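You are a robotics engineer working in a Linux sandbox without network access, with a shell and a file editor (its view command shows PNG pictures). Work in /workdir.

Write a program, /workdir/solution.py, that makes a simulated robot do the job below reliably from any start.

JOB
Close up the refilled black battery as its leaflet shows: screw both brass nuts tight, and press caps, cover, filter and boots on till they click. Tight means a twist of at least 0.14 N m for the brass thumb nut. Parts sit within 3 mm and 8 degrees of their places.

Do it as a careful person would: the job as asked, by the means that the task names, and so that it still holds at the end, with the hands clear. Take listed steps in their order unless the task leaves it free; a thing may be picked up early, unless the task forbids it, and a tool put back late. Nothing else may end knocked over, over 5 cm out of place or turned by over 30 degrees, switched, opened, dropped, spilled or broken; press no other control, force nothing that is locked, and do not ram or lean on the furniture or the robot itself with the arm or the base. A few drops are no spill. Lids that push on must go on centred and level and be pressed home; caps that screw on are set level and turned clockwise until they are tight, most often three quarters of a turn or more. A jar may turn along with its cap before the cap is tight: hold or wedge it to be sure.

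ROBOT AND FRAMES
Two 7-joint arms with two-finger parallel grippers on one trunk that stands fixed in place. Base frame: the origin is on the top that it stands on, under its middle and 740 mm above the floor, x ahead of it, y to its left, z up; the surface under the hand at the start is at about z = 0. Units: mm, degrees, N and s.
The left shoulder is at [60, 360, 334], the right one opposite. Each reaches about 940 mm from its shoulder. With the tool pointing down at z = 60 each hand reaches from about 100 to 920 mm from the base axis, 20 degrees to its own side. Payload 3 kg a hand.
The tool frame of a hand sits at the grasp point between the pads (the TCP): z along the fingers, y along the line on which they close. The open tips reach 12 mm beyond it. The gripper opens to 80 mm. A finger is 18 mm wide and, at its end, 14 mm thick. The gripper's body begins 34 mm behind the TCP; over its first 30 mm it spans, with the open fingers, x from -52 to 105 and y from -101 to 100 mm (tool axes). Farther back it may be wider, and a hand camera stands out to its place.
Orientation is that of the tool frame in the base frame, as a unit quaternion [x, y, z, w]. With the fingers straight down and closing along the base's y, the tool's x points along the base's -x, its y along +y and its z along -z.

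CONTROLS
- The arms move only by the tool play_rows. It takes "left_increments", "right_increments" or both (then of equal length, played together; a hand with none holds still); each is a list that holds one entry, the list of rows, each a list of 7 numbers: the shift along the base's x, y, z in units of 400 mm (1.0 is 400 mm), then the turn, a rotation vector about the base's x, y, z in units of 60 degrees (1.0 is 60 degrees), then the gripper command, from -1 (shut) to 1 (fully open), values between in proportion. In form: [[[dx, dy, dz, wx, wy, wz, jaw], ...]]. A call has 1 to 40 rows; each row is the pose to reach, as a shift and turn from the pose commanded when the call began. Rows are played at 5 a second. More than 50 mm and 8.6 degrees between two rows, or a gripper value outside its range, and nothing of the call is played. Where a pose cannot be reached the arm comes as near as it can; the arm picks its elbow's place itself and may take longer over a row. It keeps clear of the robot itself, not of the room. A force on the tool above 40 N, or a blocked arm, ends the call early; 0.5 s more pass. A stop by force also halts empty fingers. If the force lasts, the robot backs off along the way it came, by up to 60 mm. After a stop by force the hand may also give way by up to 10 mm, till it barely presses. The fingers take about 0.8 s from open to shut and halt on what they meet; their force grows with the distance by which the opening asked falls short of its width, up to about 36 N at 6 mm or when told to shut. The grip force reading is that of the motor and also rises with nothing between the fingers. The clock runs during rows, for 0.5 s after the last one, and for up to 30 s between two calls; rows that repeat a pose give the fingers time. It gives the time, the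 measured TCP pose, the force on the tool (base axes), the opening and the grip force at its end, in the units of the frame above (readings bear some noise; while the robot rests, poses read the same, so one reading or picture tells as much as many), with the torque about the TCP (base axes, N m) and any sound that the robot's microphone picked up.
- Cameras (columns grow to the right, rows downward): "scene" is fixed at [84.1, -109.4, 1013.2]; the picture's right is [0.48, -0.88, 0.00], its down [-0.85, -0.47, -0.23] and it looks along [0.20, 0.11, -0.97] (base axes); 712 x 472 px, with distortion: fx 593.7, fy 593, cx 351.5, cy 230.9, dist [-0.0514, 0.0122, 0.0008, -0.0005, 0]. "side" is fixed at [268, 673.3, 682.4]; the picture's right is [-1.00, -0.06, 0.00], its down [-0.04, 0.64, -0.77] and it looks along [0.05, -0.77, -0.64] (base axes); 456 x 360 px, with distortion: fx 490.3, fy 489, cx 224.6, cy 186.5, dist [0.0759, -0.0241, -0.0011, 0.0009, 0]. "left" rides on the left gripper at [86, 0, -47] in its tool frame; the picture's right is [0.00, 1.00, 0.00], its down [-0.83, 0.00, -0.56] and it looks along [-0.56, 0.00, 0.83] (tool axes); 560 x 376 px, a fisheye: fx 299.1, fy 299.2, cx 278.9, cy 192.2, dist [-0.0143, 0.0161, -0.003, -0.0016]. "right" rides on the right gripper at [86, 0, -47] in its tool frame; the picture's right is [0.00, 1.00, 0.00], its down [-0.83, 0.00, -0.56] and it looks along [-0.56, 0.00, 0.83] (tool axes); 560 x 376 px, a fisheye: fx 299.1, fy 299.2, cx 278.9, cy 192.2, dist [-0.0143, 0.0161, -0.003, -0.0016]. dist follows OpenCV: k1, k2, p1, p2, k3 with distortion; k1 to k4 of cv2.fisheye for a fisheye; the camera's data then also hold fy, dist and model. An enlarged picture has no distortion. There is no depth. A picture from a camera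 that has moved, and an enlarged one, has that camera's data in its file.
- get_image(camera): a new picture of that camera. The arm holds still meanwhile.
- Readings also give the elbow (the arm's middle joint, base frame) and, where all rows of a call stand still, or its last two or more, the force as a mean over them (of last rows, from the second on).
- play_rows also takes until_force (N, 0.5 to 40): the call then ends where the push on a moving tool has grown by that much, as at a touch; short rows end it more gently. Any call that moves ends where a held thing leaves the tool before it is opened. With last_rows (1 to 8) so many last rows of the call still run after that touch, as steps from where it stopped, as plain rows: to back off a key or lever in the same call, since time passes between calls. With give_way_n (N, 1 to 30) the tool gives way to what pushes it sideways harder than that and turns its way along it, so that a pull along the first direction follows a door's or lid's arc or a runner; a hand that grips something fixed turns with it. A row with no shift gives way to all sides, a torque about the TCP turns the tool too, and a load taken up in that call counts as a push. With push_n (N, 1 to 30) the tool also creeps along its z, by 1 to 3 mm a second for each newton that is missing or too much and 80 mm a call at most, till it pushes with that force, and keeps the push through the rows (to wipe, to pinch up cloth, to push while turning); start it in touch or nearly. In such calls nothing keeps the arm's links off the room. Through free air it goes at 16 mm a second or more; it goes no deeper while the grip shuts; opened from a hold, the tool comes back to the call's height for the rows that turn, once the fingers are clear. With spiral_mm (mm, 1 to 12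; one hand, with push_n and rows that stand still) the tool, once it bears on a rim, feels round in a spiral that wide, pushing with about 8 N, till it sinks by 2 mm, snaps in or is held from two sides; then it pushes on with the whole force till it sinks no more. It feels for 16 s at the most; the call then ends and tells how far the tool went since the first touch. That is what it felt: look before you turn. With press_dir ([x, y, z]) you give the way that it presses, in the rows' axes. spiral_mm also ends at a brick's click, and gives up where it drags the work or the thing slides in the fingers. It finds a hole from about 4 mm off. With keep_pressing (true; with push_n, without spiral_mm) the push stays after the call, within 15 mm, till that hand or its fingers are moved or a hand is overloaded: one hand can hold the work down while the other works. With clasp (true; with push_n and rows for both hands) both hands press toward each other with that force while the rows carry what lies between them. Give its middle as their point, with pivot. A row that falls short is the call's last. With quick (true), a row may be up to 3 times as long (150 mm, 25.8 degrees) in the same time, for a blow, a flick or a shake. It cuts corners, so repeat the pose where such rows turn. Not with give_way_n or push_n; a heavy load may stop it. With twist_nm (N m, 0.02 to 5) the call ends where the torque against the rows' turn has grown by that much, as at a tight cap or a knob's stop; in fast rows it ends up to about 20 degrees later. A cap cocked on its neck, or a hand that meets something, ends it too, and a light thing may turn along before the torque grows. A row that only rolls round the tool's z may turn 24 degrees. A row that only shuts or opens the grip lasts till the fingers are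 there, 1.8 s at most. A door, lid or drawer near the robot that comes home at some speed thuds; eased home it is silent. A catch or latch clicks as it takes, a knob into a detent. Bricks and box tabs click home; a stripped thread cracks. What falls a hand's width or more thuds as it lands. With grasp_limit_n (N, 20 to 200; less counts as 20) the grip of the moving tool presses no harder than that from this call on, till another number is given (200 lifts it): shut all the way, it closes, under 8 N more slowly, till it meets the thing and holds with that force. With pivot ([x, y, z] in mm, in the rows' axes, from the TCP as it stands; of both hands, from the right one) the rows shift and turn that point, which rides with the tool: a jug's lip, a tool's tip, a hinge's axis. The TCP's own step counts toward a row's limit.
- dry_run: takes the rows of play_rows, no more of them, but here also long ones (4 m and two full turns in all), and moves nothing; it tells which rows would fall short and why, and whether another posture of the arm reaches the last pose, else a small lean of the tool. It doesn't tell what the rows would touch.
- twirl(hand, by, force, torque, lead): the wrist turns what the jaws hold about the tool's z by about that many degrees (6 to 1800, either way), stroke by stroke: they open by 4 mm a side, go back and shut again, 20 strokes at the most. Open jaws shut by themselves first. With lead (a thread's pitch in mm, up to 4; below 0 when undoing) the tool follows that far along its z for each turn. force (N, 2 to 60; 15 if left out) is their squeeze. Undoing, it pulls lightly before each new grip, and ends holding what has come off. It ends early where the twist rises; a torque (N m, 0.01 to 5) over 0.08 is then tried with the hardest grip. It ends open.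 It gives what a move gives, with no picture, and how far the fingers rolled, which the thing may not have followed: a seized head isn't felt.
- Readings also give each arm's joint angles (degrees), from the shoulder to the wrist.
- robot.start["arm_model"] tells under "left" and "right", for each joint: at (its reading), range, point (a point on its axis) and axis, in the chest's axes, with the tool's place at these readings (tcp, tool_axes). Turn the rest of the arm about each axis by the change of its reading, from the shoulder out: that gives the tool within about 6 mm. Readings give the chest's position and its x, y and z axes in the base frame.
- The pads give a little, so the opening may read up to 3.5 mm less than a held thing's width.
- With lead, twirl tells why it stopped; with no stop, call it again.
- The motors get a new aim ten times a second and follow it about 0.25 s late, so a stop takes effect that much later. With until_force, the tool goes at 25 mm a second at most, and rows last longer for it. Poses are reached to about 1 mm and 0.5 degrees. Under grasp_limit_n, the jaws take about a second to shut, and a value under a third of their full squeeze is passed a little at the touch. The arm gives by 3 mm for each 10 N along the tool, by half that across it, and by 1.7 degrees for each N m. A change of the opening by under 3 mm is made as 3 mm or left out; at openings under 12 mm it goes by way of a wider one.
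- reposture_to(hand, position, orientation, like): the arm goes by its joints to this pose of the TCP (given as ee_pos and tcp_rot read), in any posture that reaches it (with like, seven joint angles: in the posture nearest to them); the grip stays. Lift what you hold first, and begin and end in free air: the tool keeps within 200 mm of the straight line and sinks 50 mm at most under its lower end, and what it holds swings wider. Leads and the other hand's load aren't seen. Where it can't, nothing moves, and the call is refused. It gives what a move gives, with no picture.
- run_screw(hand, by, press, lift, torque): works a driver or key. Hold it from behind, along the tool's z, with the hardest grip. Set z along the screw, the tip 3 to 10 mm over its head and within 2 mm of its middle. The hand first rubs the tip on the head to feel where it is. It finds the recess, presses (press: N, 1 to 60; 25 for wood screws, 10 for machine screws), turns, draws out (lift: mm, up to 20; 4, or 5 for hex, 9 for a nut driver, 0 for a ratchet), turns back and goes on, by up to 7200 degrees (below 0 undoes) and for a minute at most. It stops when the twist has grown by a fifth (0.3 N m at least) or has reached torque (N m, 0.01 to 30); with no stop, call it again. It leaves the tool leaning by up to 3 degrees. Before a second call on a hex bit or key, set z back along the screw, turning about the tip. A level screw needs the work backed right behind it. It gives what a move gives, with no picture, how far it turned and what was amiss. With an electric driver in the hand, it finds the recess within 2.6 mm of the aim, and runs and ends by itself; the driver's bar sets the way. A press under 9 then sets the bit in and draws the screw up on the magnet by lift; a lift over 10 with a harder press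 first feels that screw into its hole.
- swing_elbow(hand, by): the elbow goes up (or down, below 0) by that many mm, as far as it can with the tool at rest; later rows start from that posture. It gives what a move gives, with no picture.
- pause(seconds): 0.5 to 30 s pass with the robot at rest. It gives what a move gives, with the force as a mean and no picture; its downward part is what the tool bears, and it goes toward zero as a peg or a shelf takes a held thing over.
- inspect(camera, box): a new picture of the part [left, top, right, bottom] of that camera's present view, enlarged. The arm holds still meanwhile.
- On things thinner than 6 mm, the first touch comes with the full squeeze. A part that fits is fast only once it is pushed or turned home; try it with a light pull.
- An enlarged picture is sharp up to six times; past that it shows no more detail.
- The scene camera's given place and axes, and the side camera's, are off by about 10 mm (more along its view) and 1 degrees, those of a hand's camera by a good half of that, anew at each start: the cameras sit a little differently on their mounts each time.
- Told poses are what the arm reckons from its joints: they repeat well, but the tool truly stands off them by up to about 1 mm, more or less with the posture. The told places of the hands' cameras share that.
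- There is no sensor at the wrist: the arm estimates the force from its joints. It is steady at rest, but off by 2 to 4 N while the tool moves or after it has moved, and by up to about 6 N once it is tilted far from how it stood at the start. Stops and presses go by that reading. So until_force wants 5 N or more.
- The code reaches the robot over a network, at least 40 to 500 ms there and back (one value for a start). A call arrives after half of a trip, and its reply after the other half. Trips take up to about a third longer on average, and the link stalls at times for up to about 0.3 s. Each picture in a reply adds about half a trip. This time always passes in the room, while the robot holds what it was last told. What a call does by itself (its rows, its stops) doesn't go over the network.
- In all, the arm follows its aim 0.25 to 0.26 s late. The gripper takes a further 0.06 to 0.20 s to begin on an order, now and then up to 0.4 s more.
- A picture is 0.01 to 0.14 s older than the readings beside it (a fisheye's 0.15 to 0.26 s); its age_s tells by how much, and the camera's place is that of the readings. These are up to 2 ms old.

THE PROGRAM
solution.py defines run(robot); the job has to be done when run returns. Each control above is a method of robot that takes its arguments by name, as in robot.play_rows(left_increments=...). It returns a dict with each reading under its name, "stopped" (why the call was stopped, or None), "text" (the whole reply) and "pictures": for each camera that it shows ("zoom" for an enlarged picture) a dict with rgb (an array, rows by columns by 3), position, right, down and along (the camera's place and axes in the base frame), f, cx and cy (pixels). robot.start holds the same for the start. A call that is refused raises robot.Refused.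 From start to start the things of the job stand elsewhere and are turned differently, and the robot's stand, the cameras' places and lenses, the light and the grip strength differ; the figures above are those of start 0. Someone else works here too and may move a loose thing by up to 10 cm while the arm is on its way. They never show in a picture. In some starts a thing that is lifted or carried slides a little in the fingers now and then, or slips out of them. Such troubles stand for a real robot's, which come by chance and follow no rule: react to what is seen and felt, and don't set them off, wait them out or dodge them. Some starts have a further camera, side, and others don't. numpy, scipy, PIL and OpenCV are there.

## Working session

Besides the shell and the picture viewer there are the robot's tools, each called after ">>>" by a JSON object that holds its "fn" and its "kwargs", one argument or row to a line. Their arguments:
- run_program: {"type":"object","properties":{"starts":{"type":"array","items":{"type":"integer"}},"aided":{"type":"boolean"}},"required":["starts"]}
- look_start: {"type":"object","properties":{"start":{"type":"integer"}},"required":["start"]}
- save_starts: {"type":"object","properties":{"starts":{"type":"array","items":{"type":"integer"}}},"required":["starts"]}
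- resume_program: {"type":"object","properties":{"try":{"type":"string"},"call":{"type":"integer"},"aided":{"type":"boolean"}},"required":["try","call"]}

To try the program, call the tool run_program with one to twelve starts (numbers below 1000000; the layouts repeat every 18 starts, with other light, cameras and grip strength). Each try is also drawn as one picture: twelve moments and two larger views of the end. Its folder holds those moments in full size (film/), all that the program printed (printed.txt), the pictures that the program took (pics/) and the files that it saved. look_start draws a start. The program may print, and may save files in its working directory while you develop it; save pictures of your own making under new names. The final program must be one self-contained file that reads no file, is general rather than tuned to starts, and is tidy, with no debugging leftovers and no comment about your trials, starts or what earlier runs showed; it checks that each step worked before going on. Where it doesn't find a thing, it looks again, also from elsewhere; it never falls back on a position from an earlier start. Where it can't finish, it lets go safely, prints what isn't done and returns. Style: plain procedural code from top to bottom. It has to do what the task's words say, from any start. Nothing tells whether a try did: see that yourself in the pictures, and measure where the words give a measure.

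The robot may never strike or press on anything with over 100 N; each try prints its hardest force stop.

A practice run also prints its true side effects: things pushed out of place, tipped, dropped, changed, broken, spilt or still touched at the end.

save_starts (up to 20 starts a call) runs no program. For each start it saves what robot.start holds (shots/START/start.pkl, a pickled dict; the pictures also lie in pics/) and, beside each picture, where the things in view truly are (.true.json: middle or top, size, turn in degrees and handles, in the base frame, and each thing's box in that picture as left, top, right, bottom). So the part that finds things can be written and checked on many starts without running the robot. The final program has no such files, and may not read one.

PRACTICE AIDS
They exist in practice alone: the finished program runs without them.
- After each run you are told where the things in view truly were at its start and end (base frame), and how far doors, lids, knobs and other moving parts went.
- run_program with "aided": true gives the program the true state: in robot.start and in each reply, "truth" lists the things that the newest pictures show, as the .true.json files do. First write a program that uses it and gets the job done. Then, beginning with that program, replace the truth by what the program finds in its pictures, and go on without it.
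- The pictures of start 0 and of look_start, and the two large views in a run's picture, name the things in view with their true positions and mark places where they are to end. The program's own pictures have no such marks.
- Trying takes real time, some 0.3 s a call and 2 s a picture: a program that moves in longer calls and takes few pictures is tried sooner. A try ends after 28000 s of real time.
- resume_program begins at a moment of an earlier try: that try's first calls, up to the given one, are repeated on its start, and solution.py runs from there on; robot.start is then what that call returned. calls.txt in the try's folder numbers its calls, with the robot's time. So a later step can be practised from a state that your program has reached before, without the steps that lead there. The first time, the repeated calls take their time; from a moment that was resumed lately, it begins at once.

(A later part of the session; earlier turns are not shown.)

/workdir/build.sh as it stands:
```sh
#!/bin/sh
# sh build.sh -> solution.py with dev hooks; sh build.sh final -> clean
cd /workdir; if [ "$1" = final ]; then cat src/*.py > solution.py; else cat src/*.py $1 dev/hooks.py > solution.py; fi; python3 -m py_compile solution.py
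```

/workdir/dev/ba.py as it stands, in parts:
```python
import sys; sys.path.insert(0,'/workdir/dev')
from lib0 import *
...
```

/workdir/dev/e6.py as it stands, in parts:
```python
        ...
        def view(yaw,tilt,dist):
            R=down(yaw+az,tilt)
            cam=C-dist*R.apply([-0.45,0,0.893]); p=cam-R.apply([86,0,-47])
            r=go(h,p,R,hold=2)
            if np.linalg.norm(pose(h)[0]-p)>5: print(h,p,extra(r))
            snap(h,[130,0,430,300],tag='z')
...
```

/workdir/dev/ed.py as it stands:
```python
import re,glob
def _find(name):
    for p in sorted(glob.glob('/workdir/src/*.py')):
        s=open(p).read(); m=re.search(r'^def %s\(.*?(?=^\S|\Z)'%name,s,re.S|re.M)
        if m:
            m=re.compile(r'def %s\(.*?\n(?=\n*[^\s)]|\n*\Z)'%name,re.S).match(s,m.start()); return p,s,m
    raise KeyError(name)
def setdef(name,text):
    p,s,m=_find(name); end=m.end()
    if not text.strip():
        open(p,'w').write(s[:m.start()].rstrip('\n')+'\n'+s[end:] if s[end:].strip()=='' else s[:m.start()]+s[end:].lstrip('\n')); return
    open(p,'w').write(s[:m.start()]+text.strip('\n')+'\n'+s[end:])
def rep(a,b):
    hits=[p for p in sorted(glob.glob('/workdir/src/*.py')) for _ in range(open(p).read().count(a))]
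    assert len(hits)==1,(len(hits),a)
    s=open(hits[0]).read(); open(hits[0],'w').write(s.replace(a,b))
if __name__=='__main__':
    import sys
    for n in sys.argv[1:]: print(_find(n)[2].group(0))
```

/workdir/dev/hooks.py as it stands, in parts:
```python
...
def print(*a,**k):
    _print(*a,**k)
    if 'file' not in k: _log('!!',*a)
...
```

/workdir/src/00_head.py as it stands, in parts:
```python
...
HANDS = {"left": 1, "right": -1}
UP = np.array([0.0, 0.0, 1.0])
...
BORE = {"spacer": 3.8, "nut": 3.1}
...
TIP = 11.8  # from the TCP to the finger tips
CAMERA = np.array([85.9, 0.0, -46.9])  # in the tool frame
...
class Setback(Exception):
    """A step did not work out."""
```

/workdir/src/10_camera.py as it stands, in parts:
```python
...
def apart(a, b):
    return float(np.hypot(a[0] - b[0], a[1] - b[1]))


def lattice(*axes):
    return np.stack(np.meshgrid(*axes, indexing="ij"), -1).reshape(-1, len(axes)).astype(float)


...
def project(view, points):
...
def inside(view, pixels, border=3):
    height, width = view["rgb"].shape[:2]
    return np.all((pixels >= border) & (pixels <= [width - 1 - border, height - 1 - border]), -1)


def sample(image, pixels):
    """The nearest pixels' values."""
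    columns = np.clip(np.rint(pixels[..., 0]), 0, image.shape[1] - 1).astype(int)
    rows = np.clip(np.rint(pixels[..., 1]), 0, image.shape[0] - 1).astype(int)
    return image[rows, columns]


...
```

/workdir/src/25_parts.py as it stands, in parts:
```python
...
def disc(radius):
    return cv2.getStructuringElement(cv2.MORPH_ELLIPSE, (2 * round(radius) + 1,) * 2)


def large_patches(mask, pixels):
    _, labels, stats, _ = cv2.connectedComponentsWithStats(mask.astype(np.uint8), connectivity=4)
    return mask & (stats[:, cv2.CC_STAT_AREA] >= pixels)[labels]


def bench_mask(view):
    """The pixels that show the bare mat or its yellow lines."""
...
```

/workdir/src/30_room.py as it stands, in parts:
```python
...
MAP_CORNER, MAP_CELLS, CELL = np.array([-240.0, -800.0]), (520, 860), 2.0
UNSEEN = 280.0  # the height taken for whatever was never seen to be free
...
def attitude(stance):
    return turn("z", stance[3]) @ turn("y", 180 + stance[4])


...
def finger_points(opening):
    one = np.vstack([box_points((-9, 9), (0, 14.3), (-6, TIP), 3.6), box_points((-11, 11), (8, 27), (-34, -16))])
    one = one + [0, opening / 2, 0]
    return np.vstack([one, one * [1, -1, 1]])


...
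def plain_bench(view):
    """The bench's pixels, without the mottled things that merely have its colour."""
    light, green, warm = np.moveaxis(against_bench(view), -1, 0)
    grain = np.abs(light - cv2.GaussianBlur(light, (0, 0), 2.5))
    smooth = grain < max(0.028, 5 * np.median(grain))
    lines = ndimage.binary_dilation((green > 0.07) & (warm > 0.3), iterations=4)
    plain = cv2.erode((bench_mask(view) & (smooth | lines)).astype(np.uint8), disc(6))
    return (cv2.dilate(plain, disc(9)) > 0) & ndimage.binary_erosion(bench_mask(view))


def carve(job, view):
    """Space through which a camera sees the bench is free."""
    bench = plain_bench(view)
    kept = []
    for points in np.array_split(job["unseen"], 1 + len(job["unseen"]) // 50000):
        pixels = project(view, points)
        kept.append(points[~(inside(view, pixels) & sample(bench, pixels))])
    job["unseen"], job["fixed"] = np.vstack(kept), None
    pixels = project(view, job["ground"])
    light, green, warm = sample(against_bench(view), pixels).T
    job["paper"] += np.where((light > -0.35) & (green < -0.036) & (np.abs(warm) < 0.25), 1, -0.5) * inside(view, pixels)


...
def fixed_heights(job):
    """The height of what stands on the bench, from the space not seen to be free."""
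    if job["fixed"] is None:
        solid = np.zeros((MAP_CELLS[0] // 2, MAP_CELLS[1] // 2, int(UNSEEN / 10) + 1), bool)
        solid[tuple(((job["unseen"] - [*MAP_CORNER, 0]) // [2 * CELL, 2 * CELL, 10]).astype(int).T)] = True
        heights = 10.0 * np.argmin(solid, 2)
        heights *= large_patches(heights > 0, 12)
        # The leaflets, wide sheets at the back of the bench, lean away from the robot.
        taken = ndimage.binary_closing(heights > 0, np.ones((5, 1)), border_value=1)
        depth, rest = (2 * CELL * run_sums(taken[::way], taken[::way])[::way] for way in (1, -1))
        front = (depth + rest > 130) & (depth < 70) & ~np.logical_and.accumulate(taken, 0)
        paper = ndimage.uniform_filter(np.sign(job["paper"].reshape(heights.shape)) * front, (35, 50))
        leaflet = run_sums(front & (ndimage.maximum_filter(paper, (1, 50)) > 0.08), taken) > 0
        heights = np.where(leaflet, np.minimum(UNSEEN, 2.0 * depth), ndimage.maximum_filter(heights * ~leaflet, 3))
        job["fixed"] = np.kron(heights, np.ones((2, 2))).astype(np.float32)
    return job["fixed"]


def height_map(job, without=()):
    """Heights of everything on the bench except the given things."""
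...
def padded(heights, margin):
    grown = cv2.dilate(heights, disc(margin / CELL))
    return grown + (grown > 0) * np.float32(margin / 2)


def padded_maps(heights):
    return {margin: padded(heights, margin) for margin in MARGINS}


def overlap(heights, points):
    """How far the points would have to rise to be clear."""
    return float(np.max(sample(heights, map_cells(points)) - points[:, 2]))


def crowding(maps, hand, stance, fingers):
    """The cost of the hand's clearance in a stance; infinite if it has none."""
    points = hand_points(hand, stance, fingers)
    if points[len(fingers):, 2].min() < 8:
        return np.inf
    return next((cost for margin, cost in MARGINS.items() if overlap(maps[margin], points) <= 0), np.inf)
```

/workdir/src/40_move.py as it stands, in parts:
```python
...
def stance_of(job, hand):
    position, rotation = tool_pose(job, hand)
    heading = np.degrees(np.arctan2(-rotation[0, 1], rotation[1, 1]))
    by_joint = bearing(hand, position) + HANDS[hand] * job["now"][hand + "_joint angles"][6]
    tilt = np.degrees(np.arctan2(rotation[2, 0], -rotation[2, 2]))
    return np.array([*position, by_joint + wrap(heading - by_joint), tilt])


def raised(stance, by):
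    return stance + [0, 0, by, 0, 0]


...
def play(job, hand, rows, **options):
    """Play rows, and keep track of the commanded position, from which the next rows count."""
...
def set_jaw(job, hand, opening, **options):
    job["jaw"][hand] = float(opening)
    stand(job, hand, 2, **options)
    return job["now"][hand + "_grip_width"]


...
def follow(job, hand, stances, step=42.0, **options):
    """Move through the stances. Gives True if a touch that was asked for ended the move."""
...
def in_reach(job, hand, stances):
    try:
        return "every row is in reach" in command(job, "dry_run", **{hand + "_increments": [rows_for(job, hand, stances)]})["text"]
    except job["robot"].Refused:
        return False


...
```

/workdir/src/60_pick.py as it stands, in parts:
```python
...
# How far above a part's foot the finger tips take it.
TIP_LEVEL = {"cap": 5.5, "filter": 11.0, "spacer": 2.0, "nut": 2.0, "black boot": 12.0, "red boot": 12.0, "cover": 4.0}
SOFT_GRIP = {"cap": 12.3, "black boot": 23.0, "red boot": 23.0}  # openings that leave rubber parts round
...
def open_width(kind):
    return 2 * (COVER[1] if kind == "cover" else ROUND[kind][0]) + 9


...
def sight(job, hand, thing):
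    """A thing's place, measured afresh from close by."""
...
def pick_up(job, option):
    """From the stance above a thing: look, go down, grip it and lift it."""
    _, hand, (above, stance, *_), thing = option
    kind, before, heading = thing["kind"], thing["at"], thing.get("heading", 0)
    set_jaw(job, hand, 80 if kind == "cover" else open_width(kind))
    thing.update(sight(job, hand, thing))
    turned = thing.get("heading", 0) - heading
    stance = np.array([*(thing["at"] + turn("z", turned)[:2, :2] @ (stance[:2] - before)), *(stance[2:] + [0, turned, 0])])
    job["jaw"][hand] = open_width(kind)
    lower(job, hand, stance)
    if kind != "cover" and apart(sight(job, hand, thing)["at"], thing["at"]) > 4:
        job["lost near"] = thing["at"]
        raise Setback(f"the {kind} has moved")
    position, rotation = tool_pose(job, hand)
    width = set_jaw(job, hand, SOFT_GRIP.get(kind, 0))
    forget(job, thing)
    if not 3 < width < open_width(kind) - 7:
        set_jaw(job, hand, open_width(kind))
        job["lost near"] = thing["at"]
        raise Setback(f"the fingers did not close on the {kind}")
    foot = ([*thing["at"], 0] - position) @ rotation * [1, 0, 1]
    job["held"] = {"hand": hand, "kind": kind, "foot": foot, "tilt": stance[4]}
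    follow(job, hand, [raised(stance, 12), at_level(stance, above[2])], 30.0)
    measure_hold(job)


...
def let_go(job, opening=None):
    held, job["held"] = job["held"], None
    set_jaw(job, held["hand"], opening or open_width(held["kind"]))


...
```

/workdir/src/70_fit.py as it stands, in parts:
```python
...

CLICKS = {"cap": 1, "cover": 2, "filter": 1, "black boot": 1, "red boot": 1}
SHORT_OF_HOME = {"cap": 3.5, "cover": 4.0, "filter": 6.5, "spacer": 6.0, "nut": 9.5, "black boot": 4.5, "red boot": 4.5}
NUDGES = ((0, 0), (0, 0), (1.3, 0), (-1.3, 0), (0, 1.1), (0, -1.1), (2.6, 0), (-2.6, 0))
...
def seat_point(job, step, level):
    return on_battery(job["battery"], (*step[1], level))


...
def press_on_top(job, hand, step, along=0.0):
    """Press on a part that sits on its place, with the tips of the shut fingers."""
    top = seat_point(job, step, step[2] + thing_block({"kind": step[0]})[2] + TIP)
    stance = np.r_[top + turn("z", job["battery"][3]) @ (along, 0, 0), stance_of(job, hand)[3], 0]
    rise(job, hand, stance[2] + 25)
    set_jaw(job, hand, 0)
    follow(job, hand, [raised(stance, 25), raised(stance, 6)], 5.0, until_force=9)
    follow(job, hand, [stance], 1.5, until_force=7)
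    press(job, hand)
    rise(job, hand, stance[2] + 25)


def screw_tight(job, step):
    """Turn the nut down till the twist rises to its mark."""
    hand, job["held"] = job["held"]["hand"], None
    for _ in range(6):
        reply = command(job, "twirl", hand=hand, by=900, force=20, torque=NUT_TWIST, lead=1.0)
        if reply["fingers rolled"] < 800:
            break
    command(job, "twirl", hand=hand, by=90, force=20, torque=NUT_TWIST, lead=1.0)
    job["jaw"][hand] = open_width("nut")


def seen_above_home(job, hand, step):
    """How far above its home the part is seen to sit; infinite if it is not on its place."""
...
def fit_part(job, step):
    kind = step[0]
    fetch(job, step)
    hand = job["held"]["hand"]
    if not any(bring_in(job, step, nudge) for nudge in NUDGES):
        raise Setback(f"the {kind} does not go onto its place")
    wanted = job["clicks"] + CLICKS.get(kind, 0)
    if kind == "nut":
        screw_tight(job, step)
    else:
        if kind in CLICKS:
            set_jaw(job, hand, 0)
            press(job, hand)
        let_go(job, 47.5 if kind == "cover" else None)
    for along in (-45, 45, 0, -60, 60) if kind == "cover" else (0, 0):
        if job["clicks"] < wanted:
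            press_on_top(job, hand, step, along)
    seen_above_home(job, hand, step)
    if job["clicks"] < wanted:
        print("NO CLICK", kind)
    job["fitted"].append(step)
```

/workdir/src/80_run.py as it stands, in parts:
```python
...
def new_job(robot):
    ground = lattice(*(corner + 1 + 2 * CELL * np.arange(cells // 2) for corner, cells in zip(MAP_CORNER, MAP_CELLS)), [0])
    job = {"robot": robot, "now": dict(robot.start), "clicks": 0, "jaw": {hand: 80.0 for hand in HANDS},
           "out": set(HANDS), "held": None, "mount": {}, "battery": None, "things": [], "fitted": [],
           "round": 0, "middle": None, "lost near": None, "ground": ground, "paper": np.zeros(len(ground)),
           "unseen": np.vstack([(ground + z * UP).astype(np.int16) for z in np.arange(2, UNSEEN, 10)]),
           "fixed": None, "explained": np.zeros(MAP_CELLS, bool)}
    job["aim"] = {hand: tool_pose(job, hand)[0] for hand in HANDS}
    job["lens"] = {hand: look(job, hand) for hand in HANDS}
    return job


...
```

View /workdir/pics/m.png

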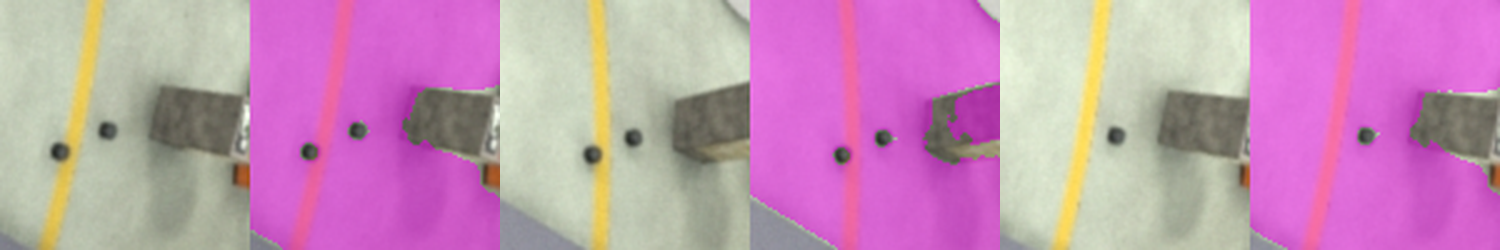

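```bash
cd /workdir && cat > /tmp/e.py <<'E'
import sys; sys.path.insert(0,'/workdir/dev')
from ed import *
rep('''    plain = cv2.erode((bench_mask(view) & (smooth | lines)).astype(np.uint8), disc(6))
    return (cv2.dilate(plain, disc(9)) > 0)''','''    plain = large_patches(cv2.erode((bench_mask(view) & (smooth | lines)).astype(np.uint8), disc(6)) > 0, 600)
    if view.get("model") == "fisheye":
        plain &= light > -0.42
    return (cv2.dilate(plain.astype(np.uint8), disc(9)) > 0)''')
rep('''    """Space through which a camera sees the bench is free."""''','''    """Space through which the bench is seen in two pictures is free."""''')
rep('''        pixels = project(view, points)
        kept.append(points[~(inside(view, pixels) & sample(bench, pixels))])
''','''        pixels = project(view, points[:, :3])
        points[:, 3] += inside(view, pixels) & sample(bench, pixels)
        kept.append(points[points[:, 3] < 2])
''')
rep('''((job["unseen"] - [*MAP''','''((job["unseen"][:, :3] - [*MAP''')
rep('''    ground = lattice(*(corner + 1 + 2 * CELL * np.arange(cells // 2) for corner, cells in zip(MAP_CORNER, MAP_CELLS)), [0])
''','''    xs, ys = (corner + 1 + 2 * CELL * np.arange(cells // 2) for corner, cells in zip(MAP_CORNER, MAP_CELLS))
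    ground = lattice(xs, ys, [0])
''')
rep('''np.vstack([(ground + z * UP).astype(np.int16) for z in np.arange(2, UNSEEN, 10)])''','''lattice(xs, ys, np.arange(2, UNSEEN, 10), [0]).astype(np.int16)''')
rep('''def crowding(''','''def in_sight(heights, stance, point):
    """Whether nothing stands between the hand's camera and a point."""
    return overlap(heights, np.linspace(point, stance[:3] + attitude(stance) @ (CAMERA + 8 * UP), 30)[5:]) <= 0


def crowding(''')
rep('''    if kind != "cover" and apart(sight(job, hand, thing)["at"], thing["at"]) > 4:''','''    visible = kind != "cover" and in_sight(padded(height_map(job, [thing]), 8), stance, [*thing["at"], 4])
    if visible and apart(sight(job, hand, thing)["at"], thing["at"]) > 4:''')
rep('"filter": 11.0, "spacer": 2.0, "nut": 2.0, "black boot": 12.0, "red boot": 12.0, "cover": 4.0}','"filter": 10.0, "spacer": 2.0, "nut": 2.5, "black boot": 14.0, "red boot": 14.0, "cover": 6.0}')
rep('"cap": 5.5,','"cap": 5.0,')
rep('''CLICKS = {"cap": 1, "cover": 2, "filter": 1, "black boot": 1, "red boot": 1}
''','')
setdef('press','''
def press(job, hand, travel):
    """From a touch, push down slowly with up to 30 N, on a part that has this far to go."""
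    here = stance_of(job, hand)
    follow(job, hand, [np.r_[job["aim"][hand][:2], here[2] - travel - 10, here[3:]]], 0.7,
           until_force=30 - np.clip(job["now"][hand + "_ft_force"][2], 1, 20))
''')
rep('''    follow(job, hand, [raised(stance, 25), raised(stance, 6)], 5.0, until_force=9)
    follow(job, hand, [stance], 1.5, until_force=7)
    press(job, hand)
''','''    follow(job, hand, [raised(stance, 25), raised(stance, SHORT_OF_HOME[step[0]] + 1)], 4.0, until_force=9)
    follow(job, hand, [stance], 0.5, until_force=6)
    press(job, hand, stance_of(job, hand)[2] - stance[2])
''')
setdef('screw_tight','''
def free_turn(job, hand, stance, way):
    """How far the hand can turn one way about its upright axis."""
    maps, fingers = padded_maps(fixed_only(job)), finger_points(open_width("nut"))
    joint = job["now"][hand + "_joint angles"][6]
    turns = list(itertools.takewhile(
        lambda angle: -195 < joint + HANDS[hand] * angle < 105 and crowding(maps, hand, stance + [0, 0, 0, angle, 0], fingers) < 5,
        way * np.arange(10, 241, 10)))
    while turns and not in_reach(job, hand, [stance + [0, 0, 0, angle, 0] for angle in turns]):
        turns = turns[:-2]
    return turns[-1] if turns else 0


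def roll(job, hand, angle, sink, step):
    """Turn the hand about its upright axis, and lower it meanwhile."""
    count = int(np.ceil(abs(angle) / step)) + 1
    shares = np.minimum(np.arange(1, count + 2) / count, 1)
    reply = play(job, hand, [[0, 0, -sink * share / 400, 0, 0, angle * share / 60, job["jaw"][hand] / 40 - 1] for share in shares.tolist()])
    if reply["stopped"] and "force" in reply["stopped"]:
        raise Setback(reply["stopped"])


def stroke(job, hand, start, angle, squeeze):
    """Grip the nut, turn it clockwise and let go. Gives the twist that the hand held at the end."""
    roll(job, hand, start[3] - stance_of(job, hand)[3], job["aim"][hand][2] - start[2], 22)
    if np.linalg.norm(stance_of(job, hand) - start) > 1.2:
        follow(job, hand, [start])
    if set_jaw(job, hand, 0, grasp_limit_n=squeeze) < 15:
        raise Setback("the nut is not on its stud")
    roll(job, hand, -angle, 0.5 + angle / 360, angle / 14)
    held = job["now"][hand + "_ft_torque"][2]
    set_jaw(job, hand, open_width("nut"), grasp_limit_n=200)
    return held - job["now"][hand + "_ft_torque"][2]


def screw_tight(job, hand, step):
    """Run the nut down with a light grip, then tighten it with the hardest."""
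    centre = np.r_[seat_point(job, step, step[2] + 3.5 + TIP), stance_of(job, hand)[3], 0]
    follow(job, hand, [centre], 2.0, until_force=9)
    back, forth = free_turn(job, hand, centre, 1), free_turn(job, hand, centre, -1)
    angle = min(back - forth, 240)
    start = centre + [0, 0, 0, np.clip(angle / 2, angle + forth, back), 0]
    print("twists", angle, [round(stroke(job, hand, start, angle, 20), 2) for _ in range(int(2800 / angle))])
    print("hard", [round(stroke(job, hand, start, 15, 200), 2) for _ in range(4)])
''')
s=open('/workdir/src/70_fit.py').read()
a=s.index('    wanted = job["clicks"]')
s=s[:a]+'''    wanted = job["clicks"] + (kind not in BORE)
    if kind in ("cover", "black boot", "red boot"):
        set_jaw(job, hand, 0)
        press(job, hand, 1.5)
    let_go(job, 47.5 if kind == "cover" else None)
    if kind == "nut":
        screw_tight(job, hand, step)
    for along in (0, -45, 45) if kind == "cover" else (0, 0, 0):
        if job["clicks"] < wanted:
            press_on_top(job, hand, step, along)
    seen_above_home(job, hand, step)
    if job["clicks"] < wanted:
        print("NO CLICK", kind)
    job["fitted"].append(step)
'''
s=s.replace("padded_maps(fixed_only(job))","padded_maps(fixed_heights(job) * ~job[\"explained\"])")
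open('/workdir/src/70_fit.py','w').write(s)
E
python3 /tmp/e.py; cat > dev/x2.py <<'E'

STEPS=STEPS[7:12]
def press(job,hand,travel):
    j=job['jaw'][hand]/40-1
    for k in range(16):
        r=play(job,hand,[[0,0,-.5/400,0,0,0,j]]+[[0,0,-1/400,0,0,0,j]]*2)
        if r['stopped'] or r[hand+'_ft_force'][2]>29: break
E
sh build.sh dev/x2.py; python3 dev/c7.py | cut -c1-700
```

```text
Traceback (most recent call last):
  File "/workdir/dev/c7.py", line 17, in <module>
    t=time.time(); job=fakejob(s); t1=time.time(); H=height_map(job); t2=time.time(); ims.append(drawmap(H))
                       ~~~~~~~^^^
  File "/workdir/dev/c7.py", line 6, in fakejob
    job=new_job(type('R',(),{'start':{}})); job['round']=1
  File "/workdir/src/80_run.py", line 13, in new_job
    job["aim"] = {hand: tool_pose(job, hand)[0] for hand in HANDS}
                        ~~~~~~~~~^^^^^^^^^^^
  File "/workdir/src/40_move.py", line 17, in tool_pose
    return np.array(job["now"][hand + "_ee_pos"], float), Rotation.from_quat(job["now"][hand + "_tcp_rot"]).as_matrix()
                    ~~~~~~~~~~^^^^^^^^^^^^^^^^^^
KeyError: 'left_ee_pos'
```

>>> {"fn": "run_program", "kwargs": {
  "starts": [12,6,5],
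  "aided": true
}}

```text
start 12: the program ran to its end; ended at 699 s after 363 calls; force stops 0; side effects: none; picture: runs/013_start12/film.png
truly, at the start (base frame, mm): refilled battery middle [296.0, -20.0, 58.0], turned -92.0 degrees; terminal spacer middle [218.0, 36.0, 5.0], turned -63.0 degrees; terminal spacer middle [244.0, -139.0, 5.0], turned -81.0 degrees; rubber valve cap middle [371.0, 47.0, 6.0], turned 111.0 degrees; rubber valve cap middle [464.0, -15.0, 6.0], turned 165.0 degrees; rubber valve cap middle [214.0, -55.0, 6.0], turned -36.0 degrees; rubber valve cap middle [445.0, 79.0, 6.0], turned -21.0 degrees; rubber valve cap middle [311.0, 268.0, 6.0], turned -144.0 degrees; rubber valve cap middle [213.0, 261.0, 6.0], turned -29.0 degrees; long valve cover middle [294.0, 168.0, 7.0], turned -135.0 degrees; white vent filter middle [446.0, -203.0, 9.0], turned 153.0 degrees; brass thumb nut middle [372.0, -10.0, 6.0], turned -65.0 degrees; brass thumb nut middle [426.0, -22.0, 6.0], turned 35.0 degrees; red terminal boot middle [412.0, 162.0, 15.0], turned 41.0 degrees; black terminal boot middle [182.0, 139.0, 15.0], turned 38.0 degrees; leaflet middle [600.0, -103.0, 133.0], turned -94.0 degrees
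truly, at the end (base frame, mm): refilled battery middle [296.0, -21.0, 58.0], turned -91.0 degrees; terminal spacer middle [325.0, -83.0, 98.0], turned 2.0 degrees; terminal spacer middle [328.0, 39.0, 98.0], turned -95.0 degrees; rubber valve cap middle [371.0, 47.0, 6.0], turned 111.0 degrees; rubber valve cap middle [464.0, -15.0, 6.0], turned 165.0 degrees; rubber valve cap middle [214.0, -55.0, 6.0], turned -36.0 degrees; rubber valve cap middle [445.0, 79.0, 6.0], turned -21.0 degrees; rubber valve cap middle [311.0, 268.0, 6.0], turned -144.0 degrees; rubber valve cap middle [213.0, 261.0, 6.0], turned -29.0 degrees; long valve cover middle [294.0, 168.0, 7.0], turned -135.0 degrees; white vent filter middle [327.0, -21.0, 95.0], turned 132.0 degrees; brass thumb nut middle [325.0, -82.0, 108.0], turned 11.0 degrees; brass thumb nut middle [328.0, 40.0, 108.0], turned -40.0 degrees; red terminal boot middle [412.0, 162.0, 15.0], turned 41.0 degrees; black terminal boot middle [182.0, 139.0, 15.0], turned 38.0 degrees; lantern handle middle [278.0, 510.0, 147.0], turned -78.0 degrees
twists 240 [-0.11, -0.03, -0.03, -0.02, -0.07, 0.0, 0.03, -0.09, -0.04, -0.1, -0.1]
hard [0.13, 0.12, 0.15, 0.18]
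twists 240 [0.01, 0.03, 0.05, -0.02, 0.02, -0.02, -0.02, -0.05, 0.05, -0.05, -0.03]
hard [0.15, 0.14, 0.15, 0.15]
The battery is closed up.

start 6: the program ran to its end; ended at 616 s after 346 calls; force stops 0; side effects: none; picture: runs/013_start6/film.png
truly, at the start (base frame, mm): refilled battery middle [323.0, 9.0, 58.0], turned 94.0 degrees; terminal spacer middle [220.0, 103.0, 5.0], turned -75.0 degrees; terminal spacer middle [414.0, 48.0, 5.0], turned -156.0 degrees; rubber valve cap middle [185.0, -53.0, 6.0], turned -152.0 degrees; rubber valve cap middle [258.0, 188.0, 6.0], turned -165.0 degrees; rubber valve cap middle [414.0, -19.0, 6.0], turned -170.0 degrees; rubber valve cap middle [349.0, -125.0, 6.0], turned 113.0 degrees; rubber valve cap middle [260.0, 229.0, 6.0], turned -25.0 degrees; rubber valve cap middle [226.0, 184.0, 6.0], turned 84.0 degrees; long valve cover middle [405.0, 200.0, 7.0], turned -98.0 degrees; white vent filter middle [146.0, -130.0, 9.0], turned -132.0 degrees; brass thumb nut middle [462.0, 88.0, 6.0], turned -145.0 degrees; brass thumb nut middle [235.0, -168.0, 6.0], turned 104.0 degrees; red terminal boot middle [171.0, -4.0, 15.0], turned 0.0 degrees; black terminal boot middle [226.0, -28.0, 15.0], turned 165.0 degrees; leaflet middle [609.0, -69.0, 133.0], turned -84.0 degrees
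truly, at the end (base frame, mm): refilled battery middle [322.0, 9.0, 58.0], turned 94.0 degrees; terminal spacer middle [296.0, -53.0, 98.0], turned -63.0 degrees; terminal spacer middle [288.0, 67.0, 98.0], turned -89.0 degrees; rubber valve cap middle [185.0, -53.0, 6.0], turned -152.0 degrees; rubber valve cap middle [258.0, 188.0, 6.0], turned -165.0 degrees; rubber valve cap middle [414.0, -19.0, 6.0], turned -170.0 degrees; rubber valve cap middle [349.0, -125.0, 6.0], turned 113.0 degrees; rubber valve cap middle [260.0, 229.0, 6.0], turned -25.0 degrees; rubber valve cap middle [226.0, 184.0, 6.0], turned 84.0 degrees; long valve cover middle [405.0, 200.0, 7.0], turned -98.0 degrees; white vent filter middle [291.0, 7.0, 95.0], turned -128.0 degrees; brass thumb nut middle [288.0, 67.0, 108.0], turned 122.0 degrees; brass thumb nut middle [297.0, -54.0, 108.0], turned 75.0 degrees; red terminal boot middle [171.0, -4.0, 15.0], turned 0.0 degrees; black terminal boot middle [226.0, -28.0, 15.0], turned 165.0 degrees; lantern handle middle [278.0, 510.0, 147.0], turned -78.0 degrees
twists 240 [0.06, -0.02, -0.04, 0.0, 0.04, -0.01, 0.01, -0.02, 0.06, -0.06, 0.04]
hard [0.22, 0.15, 0.19, 0.25]
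twists 240 [-0.01, 0.02, 0.16, -0.02, 0.06, -0.06, -0.02, 0.0, 0.03, -0.03, 0.0]
hard [0.13, 0.18, 0.29, 0.17]
The battery is closed up.

start 5: the program ran to its end; ended at 720 s after 359 calls; force stops 0; side effects: none; picture: runs/013_start5/film.png
truly, at the start (base frame, mm): refilled battery middle [344.0, -103.0, 58.0], turned -1.0 degrees; terminal spacer middle [321.0, -319.0, 5.0], turned 10.0 degrees; terminal spacer middle [236.0, -38.0, 5.0], turned -133.0 degrees; rubber valve cap middle [289.0, 164.0, 6.0], turned -91.0 degrees; rubber valve cap middle [100.0, -98.0, 6.0], turned 177.0 degrees; rubber valve cap middle [311.0, 115.0, 6.0], turned -110.0 degrees; rubber valve cap middle [280.0, -217.0, 6.0], turned -90.0 degrees; rubber valve cap middle [114.0, -9.0, 6.0], turned 120.0 degrees; rubber valve cap middle [121.0, -56.0, 6.0], turned -161.0 degrees; long valve cover middle [401.0, 71.0, 7.0], turned -107.0 degrees; white vent filter middle [295.0, -254.0, 9.0], turned -36.0 degrees; brass thumb nut middle [245.0, -312.0, 6.0], turned 5.0 degrees; brass thumb nut middle [420.0, -312.0, 6.0], turned -57.0 degrees; red terminal boot middle [53.0, -148.0, 15.0], turned -148.0 degrees; black terminal boot middle [373.0, -207.0, 15.0], turned 43.0 degrees; leaflet middle [612.0, -217.0, 133.0], turned -86.0 degrees
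truly, at the end (base frame, mm): refilled battery middle [344.0, -103.0, 58.0], turned -1.0 degrees; terminal spacer middle [284.0, -72.0, 98.0], turned -91.0 degrees; terminal spacer middle [405.0, -75.0, 98.0], turned -47.0 degrees; rubber valve cap middle [289.0, 164.0, 6.0], turned -91.0 degrees; rubber valve cap middle [100.0, -98.0, 6.0], turned 177.0 degrees; rubber valve cap middle [311.0, 115.0, 6.0], turned -110.0 degrees; rubber valve cap middle [280.0, -217.0, 6.0], turned -90.0 degrees; rubber valve cap middle [114.0, -9.0, 6.0], turned 120.0 degrees; rubber valve cap middle [121.0, -56.0, 6.0], turned -161.0 degrees; long valve cover middle [401.0, 71.0, 7.0], turned -107.0 degrees; white vent filter middle [344.0, -72.0, 95.0], turned -37.0 degrees; brass thumb nut middle [405.0, -74.0, 108.0], turned 50.0 degrees; brass thumb nut middle [283.0, -72.0, 108.0], turned -118.0 degrees; red terminal boot middle [53.0, -148.0, 15.0], turned -148.0 degrees; black terminal boot middle [373.0, -207.0, 15.0], turned 43.0 degrees
twists 240 [0.01, 0.03, 0.05, -0.12, -0.2, -0.01, -0.08, -0.08, -0.14, 0.06, 0.1]
hard [0.1, -0.04, 0.18, 0.12]
twists 240 [0.11, -0.01, -0.11, -0.01, -0.02, -0.04, -0.09, -0.02, 0.04, -0.08, 0.06]
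hard [0.01, 0.05, 0.02, 0.04]
The battery is closed up.
```

```bash
cd /workdir && ls && wc -l src/*.py && cat build.sh && cat src/00_head.py src/10_camera.py
```

```text
__pycache__
build.sh
dev
last.sh
mont.py
pics
runs
shots
solution.py
src
start0
t0.py
t1.py
tr.sh
   43 src/00_head.py
  163 src/10_camera.py
   30 src/15_fingers.py
   82 src/20_battery.py
  168 src/25_parts.py
  184 src/30_room.py
  175 src/40_move.py
  127 src/50_look.py
  238 src/60_pick.py
  179 src/70_fit.py
   54 src/80_run.py
 1443 total
#!/bin/sh
# sh build.sh -> solution.py with dev hooks; sh build.sh final -> clean
cd /workdir; if [ "$1" = final ]; then cat src/*.py > solution.py; else cat src/*.py $1 dev/hooks.py > solution.py; fi; python3 -m py_compile solution.py
"""Close up the refilled battery in the leaflet's order: caps, cover, filter, spacers, nuts, boots.

Units are mm, degrees and N. The battery's own frame has x along its length (the red terminal
at -x), y toward the terminal row and z up from the bench.
"""
import itertools

import cv2
import numpy as np
from scipy import ndimage
from scipy.optimize import least_squares
from scipy.spatial.transform import Rotation

HANDS = {"left": 1, "right": -1}
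UP = np.array([0.0, 0.0, 1.0])

# Round parts: radius and height.
ROUND = {"cap": (7.0, 11.0), "filter": (8.0, 18.0), "spacer": (7.0, 9.0), "nut": (9.0, 11.0),
         "black boot": (13.0, 29.0), "red boot": (13.0, 29.0)}
BEVEL = {"cap": 1.0, "filter": 0.8, "spacer": 0.0, "nut": 0.4, "black boot": 1.5, "red boot": 1.5}
BORE = {"spacer": 3.8, "nut": 3.1}
STEM = {"filter": (5.0, 8.0), "nut": (6.0, 3.0)}  # radius and height of a narrower foot
COVER = (73.5, 22.0, 15.0)  # half length, half width, height

# The battery, in its own frame.
NECKS = [((i - 2.5) * 23.5, -18.8) for i in range(6)]
STUDS = [(-61.0, 30.25), (61.0, 30.25)]
VENT = (0.0, 31.3)

# The leaflet's steps: the part, its place, the level of its foot when home, and the level at which it enters.
STEPS = ([("cap", neck, 80.0, 87.0) for neck in NECKS]
         + [("cover", (0.0, -18.8), 80.0, 83.0), ("filter", VENT, 86.0, 94.0)]
         + [("spacer", stud, 93.5, 115.0) for stud in STUDS]
         + [("nut", stud, 102.5, 115.0) for stud in STUDS]
         + [("black boot", STUDS[1], 90.0, 113.5), ("red boot", STUDS[0], 90.0, 113.5)])

TIP = 11.8  # from the TCP to the finger tips
CAMERA = np.array([85.9, 0.0, -46.9])  # in the tool frame
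CAMERA_LEAN = 34.25  # of its view toward the fingers


class Setback(Exception):
    """A step did not work out."""


# ---------------------------------------------------------------- geometry and cameras

def turn(axis, degrees):
    return Rotation.from_euler(axis, degrees, degrees=True).as_matrix()


def turn_by(vector):
    return Rotation.from_rotvec(vector, degrees=True).as_matrix()


def unit(v):
    return v / (np.linalg.norm(v, axis=-1, keepdims=True) + 1e-12)


def wrap(angle, period=360.0):
    return (angle + period / 2) % period - period / 2


def apart(a, b):
    return float(np.hypot(a[0] - b[0], a[1] - b[1]))


def lattice(*axes):
    return np.stack(np.meshgrid(*axes, indexing="ij"), -1).reshape(-1, len(axes)).astype(float)


def mounted(picture, mount):
    """The picture with its camera's true place, given the mount's error in camera axes."""
    told = np.stack([picture["right"], picture["down"], picture["along"]], 1)
    return {**picture, "eye": picture["position"] + told @ mount[:3], "axes": told @ turn_by(mount[3:])}


def fisheye_gain(view, angle):
    return np.polyval([*view["dist"][::-1], 1.0], angle ** 2)


def project(view, points):
    x, y, z = np.moveaxis((np.asarray(points, float) - view["eye"]) @ view["axes"], -1, 0)
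    if view.get("model") == "fisheye":
        radius = np.hypot(x, y) + 1e-9
        angle = np.minimum(np.arctan2(radius, z), 1.4)
        scale = angle * fisheye_gain(view, angle) / radius
    else:
        scale = 1 / np.maximum(z, 1.0)
    return np.stack([view["cx"] + view["f"] * scale * x,
                     view["cy"] + view.get("fy", view["f"]) * scale * y], -1)


def on_level(view, pixels, z):
    """Where the rays of an enlarged picture's pixels meet the level z."""
    flat = (np.asarray(pixels, float) - [view["cx"], view["cy"]]) / view["f"]
    rays = np.concatenate([flat, np.ones_like(flat[..., :1])], -1) @ view["axes"].T
    return view["eye"] + rays * (z - view["eye"][2]) / np.minimum(rays[..., 2:], -1e-3)


def inside(view, pixels, border=3):
    height, width = view["rgb"].shape[:2]
    return np.all((pixels >= border) & (pixels <= [width - 1 - border, height - 1 - border]), -1)


def sample(image, pixels):
    """The nearest pixels' values."""
    columns = np.clip(np.rint(pixels[..., 0]), 0, image.shape[1] - 1).astype(int)
    rows = np.clip(np.rint(pixels[..., 1]), 0, image.shape[0] - 1).astype(int)
    return image[rows, columns]


# ---------------------------------------------------------------- fitting edge models to pictures
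# An edge model is an array of rows: a point and the edge's direction there.

def line_edges(start, end, count):
    start, end = np.array(start, float), np.array(end, float)
    points = start + (end - start) * np.linspace(0.12, 0.88, count)[:, None]
    return np.hstack([points, np.tile(unit(end - start), (count, 1))])


def box_edges(x0, x1, y0, y1, z, count):
    corners = [(x0, y0, z), (x1, y0, z), (x1, y1, z), (x0, y1, z)]
    return np.vstack([line_edges(corners[i - 1], corners[i], count) for i in range(4)])


def ring_edges(x, y, z, radius, count):
    angle = np.arange(count) * 2 * np.pi / count
    cos, sin = np.cos(angle), np.sin(angle)
    return np.stack([x + radius * cos, y + radius * sin, z + 0 * cos, -sin, cos, 0 * cos], 1)


def placed(edges, position, rotation):
    return np.hstack([edges[:, :3] @ rotation.T + position, edges[:, 3:] @ rotation.T])


def edge_pixels(view, edges):
    pixels = project(view, edges[:, :3])
    along = unit(project(view, edges[:, :3] + 0.1 * edges[:, 3:]) - pixels)
    return pixels, along[:, ::-1] * [1, -1]


def seek_edges(view, edges, reach):
    """For each model point: the picture's edge within reach pixels, its normal and its weight."""
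    pixels, normals = edge_pixels(view, edges)
    steps = np.arange(-reach - 3, reach + 3.01, 0.25)
    probes = (pixels[:, None] + steps[:, None] * normals[:, None]).astype(np.float32)
    image, along = view["rgb"].astype(np.float32), (normals[:, None, ::-1] * [1, -1]).astype(np.float32)
    colours = np.mean([cv2.remap(image, probes + aside * along, None, cv2.INTER_LINEAR, borderMode=cv2.BORDER_REPLICATE)
                       for aside in (-1.5, -0.5, 0.5, 1.5)], 0)
    slope = 4 * np.linalg.norm(ndimage.gaussian_filter1d(colours, 3, axis=1, order=1), axis=2)
    peaks = (slope >= np.roll(slope, 1, 1)) & (slope > np.roll(slope, -1, 1)) & (np.abs(steps) <= reach)
    best = np.argmax(slope * peaks * np.exp(-(steps / reach) ** 2), 1)
    strength = (slope * peaks * np.clip(130 / (colours.mean(2) + 20), 1, 2.5))[np.arange(len(best)), best]
    weight = np.clip((strength - 4) / 16, 0, 1) * inside(view, pixels, 5)
    return pixels + steps[best, None] * normals, normals, weight


def fit_edges(model, guess, spread, reaches):
    """Fit the parameters of model(parameters) -> [(view, edges), ...] with a shrinking search reach.

    Gives the parameters and the share of the points in view that lie on an edge of the picture.
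    """
    guess = values = np.array(guess, float)
    for reach in reaches:
        found = [seek_edges(view, edges, reach) for view, edges in model(values)]

        def misses(trial):
            return np.concatenate([np.sum((project(view, edges[:, :3]) - at) * normals, 1)
                                   for (view, edges), (at, normals, _) in zip(model(trial), found)])

        strength = weight = np.concatenate([item[2] for item in found])
        for _ in range(3):
            values = least_squares(lambda v: np.r_[misses(v) * weight, (v - guess) / spread], values,
                                   method="lm", max_nfev=3 * len(guess) + 3).x
            weight = strength / np.sqrt(1 + (misses(values) / (0.2 * reach)) ** 2)
    shown = sum(inside(view, project(view, edges[:, :3]), 5).sum() for view, edges in model(values))
    hits = (np.abs(misses(values)) < 0.5 * reaches[-1]) & (strength > 0.15)
    return values, hits.sum() / max(shown, 0.5 * len(hits))


def best_shift(view, edges, shifts, blur):
    """The shift of an edge model, out of the given ones, that lays it best on the picture's edges."""
    image = cv2.GaussianBlur(view["rgb"].astype(np.float32), (0, 0), blur)
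    down, right = np.gradient(image, axis=(0, 1))
    tensor = np.stack([(right * right - down * down).sum(2), 2 * (right * down).sum(2)], -1)
    tensor /= np.linalg.norm(tensor, axis=2, keepdims=True) + (14 / blur) ** 2
    across, up = edge_pixels(view, edges)[1].T
    wanted = np.stack([across * across - up * up, 2 * across * up], -1)
    scores = []
    for some in np.array_split(shifts, 1 + len(shifts) // 2000):
        pixels = project(view, edges[:, :3] + some[:, None])
        scores.append(np.mean(np.sum(sample(tensor, pixels) * wanted, -1) * inside(view, pixels), 1))
    scores = np.concatenate(scores)
    return shifts[np.argmax(scores)], scores.max()


def tones(rgb):
    """Log brightness, greenness and warmth."""
    red, green, blue = np.moveaxis(np.log(np.asarray(rgb, np.float32) + 8), -1, 0)
    return (red + green + blue) / 3, green - (red + blue) / 2, red - blue


def is_red(rgb):
    _, green, warm = tones(rgb)
    return (green < -0.13) & (warm > 0.35)
```

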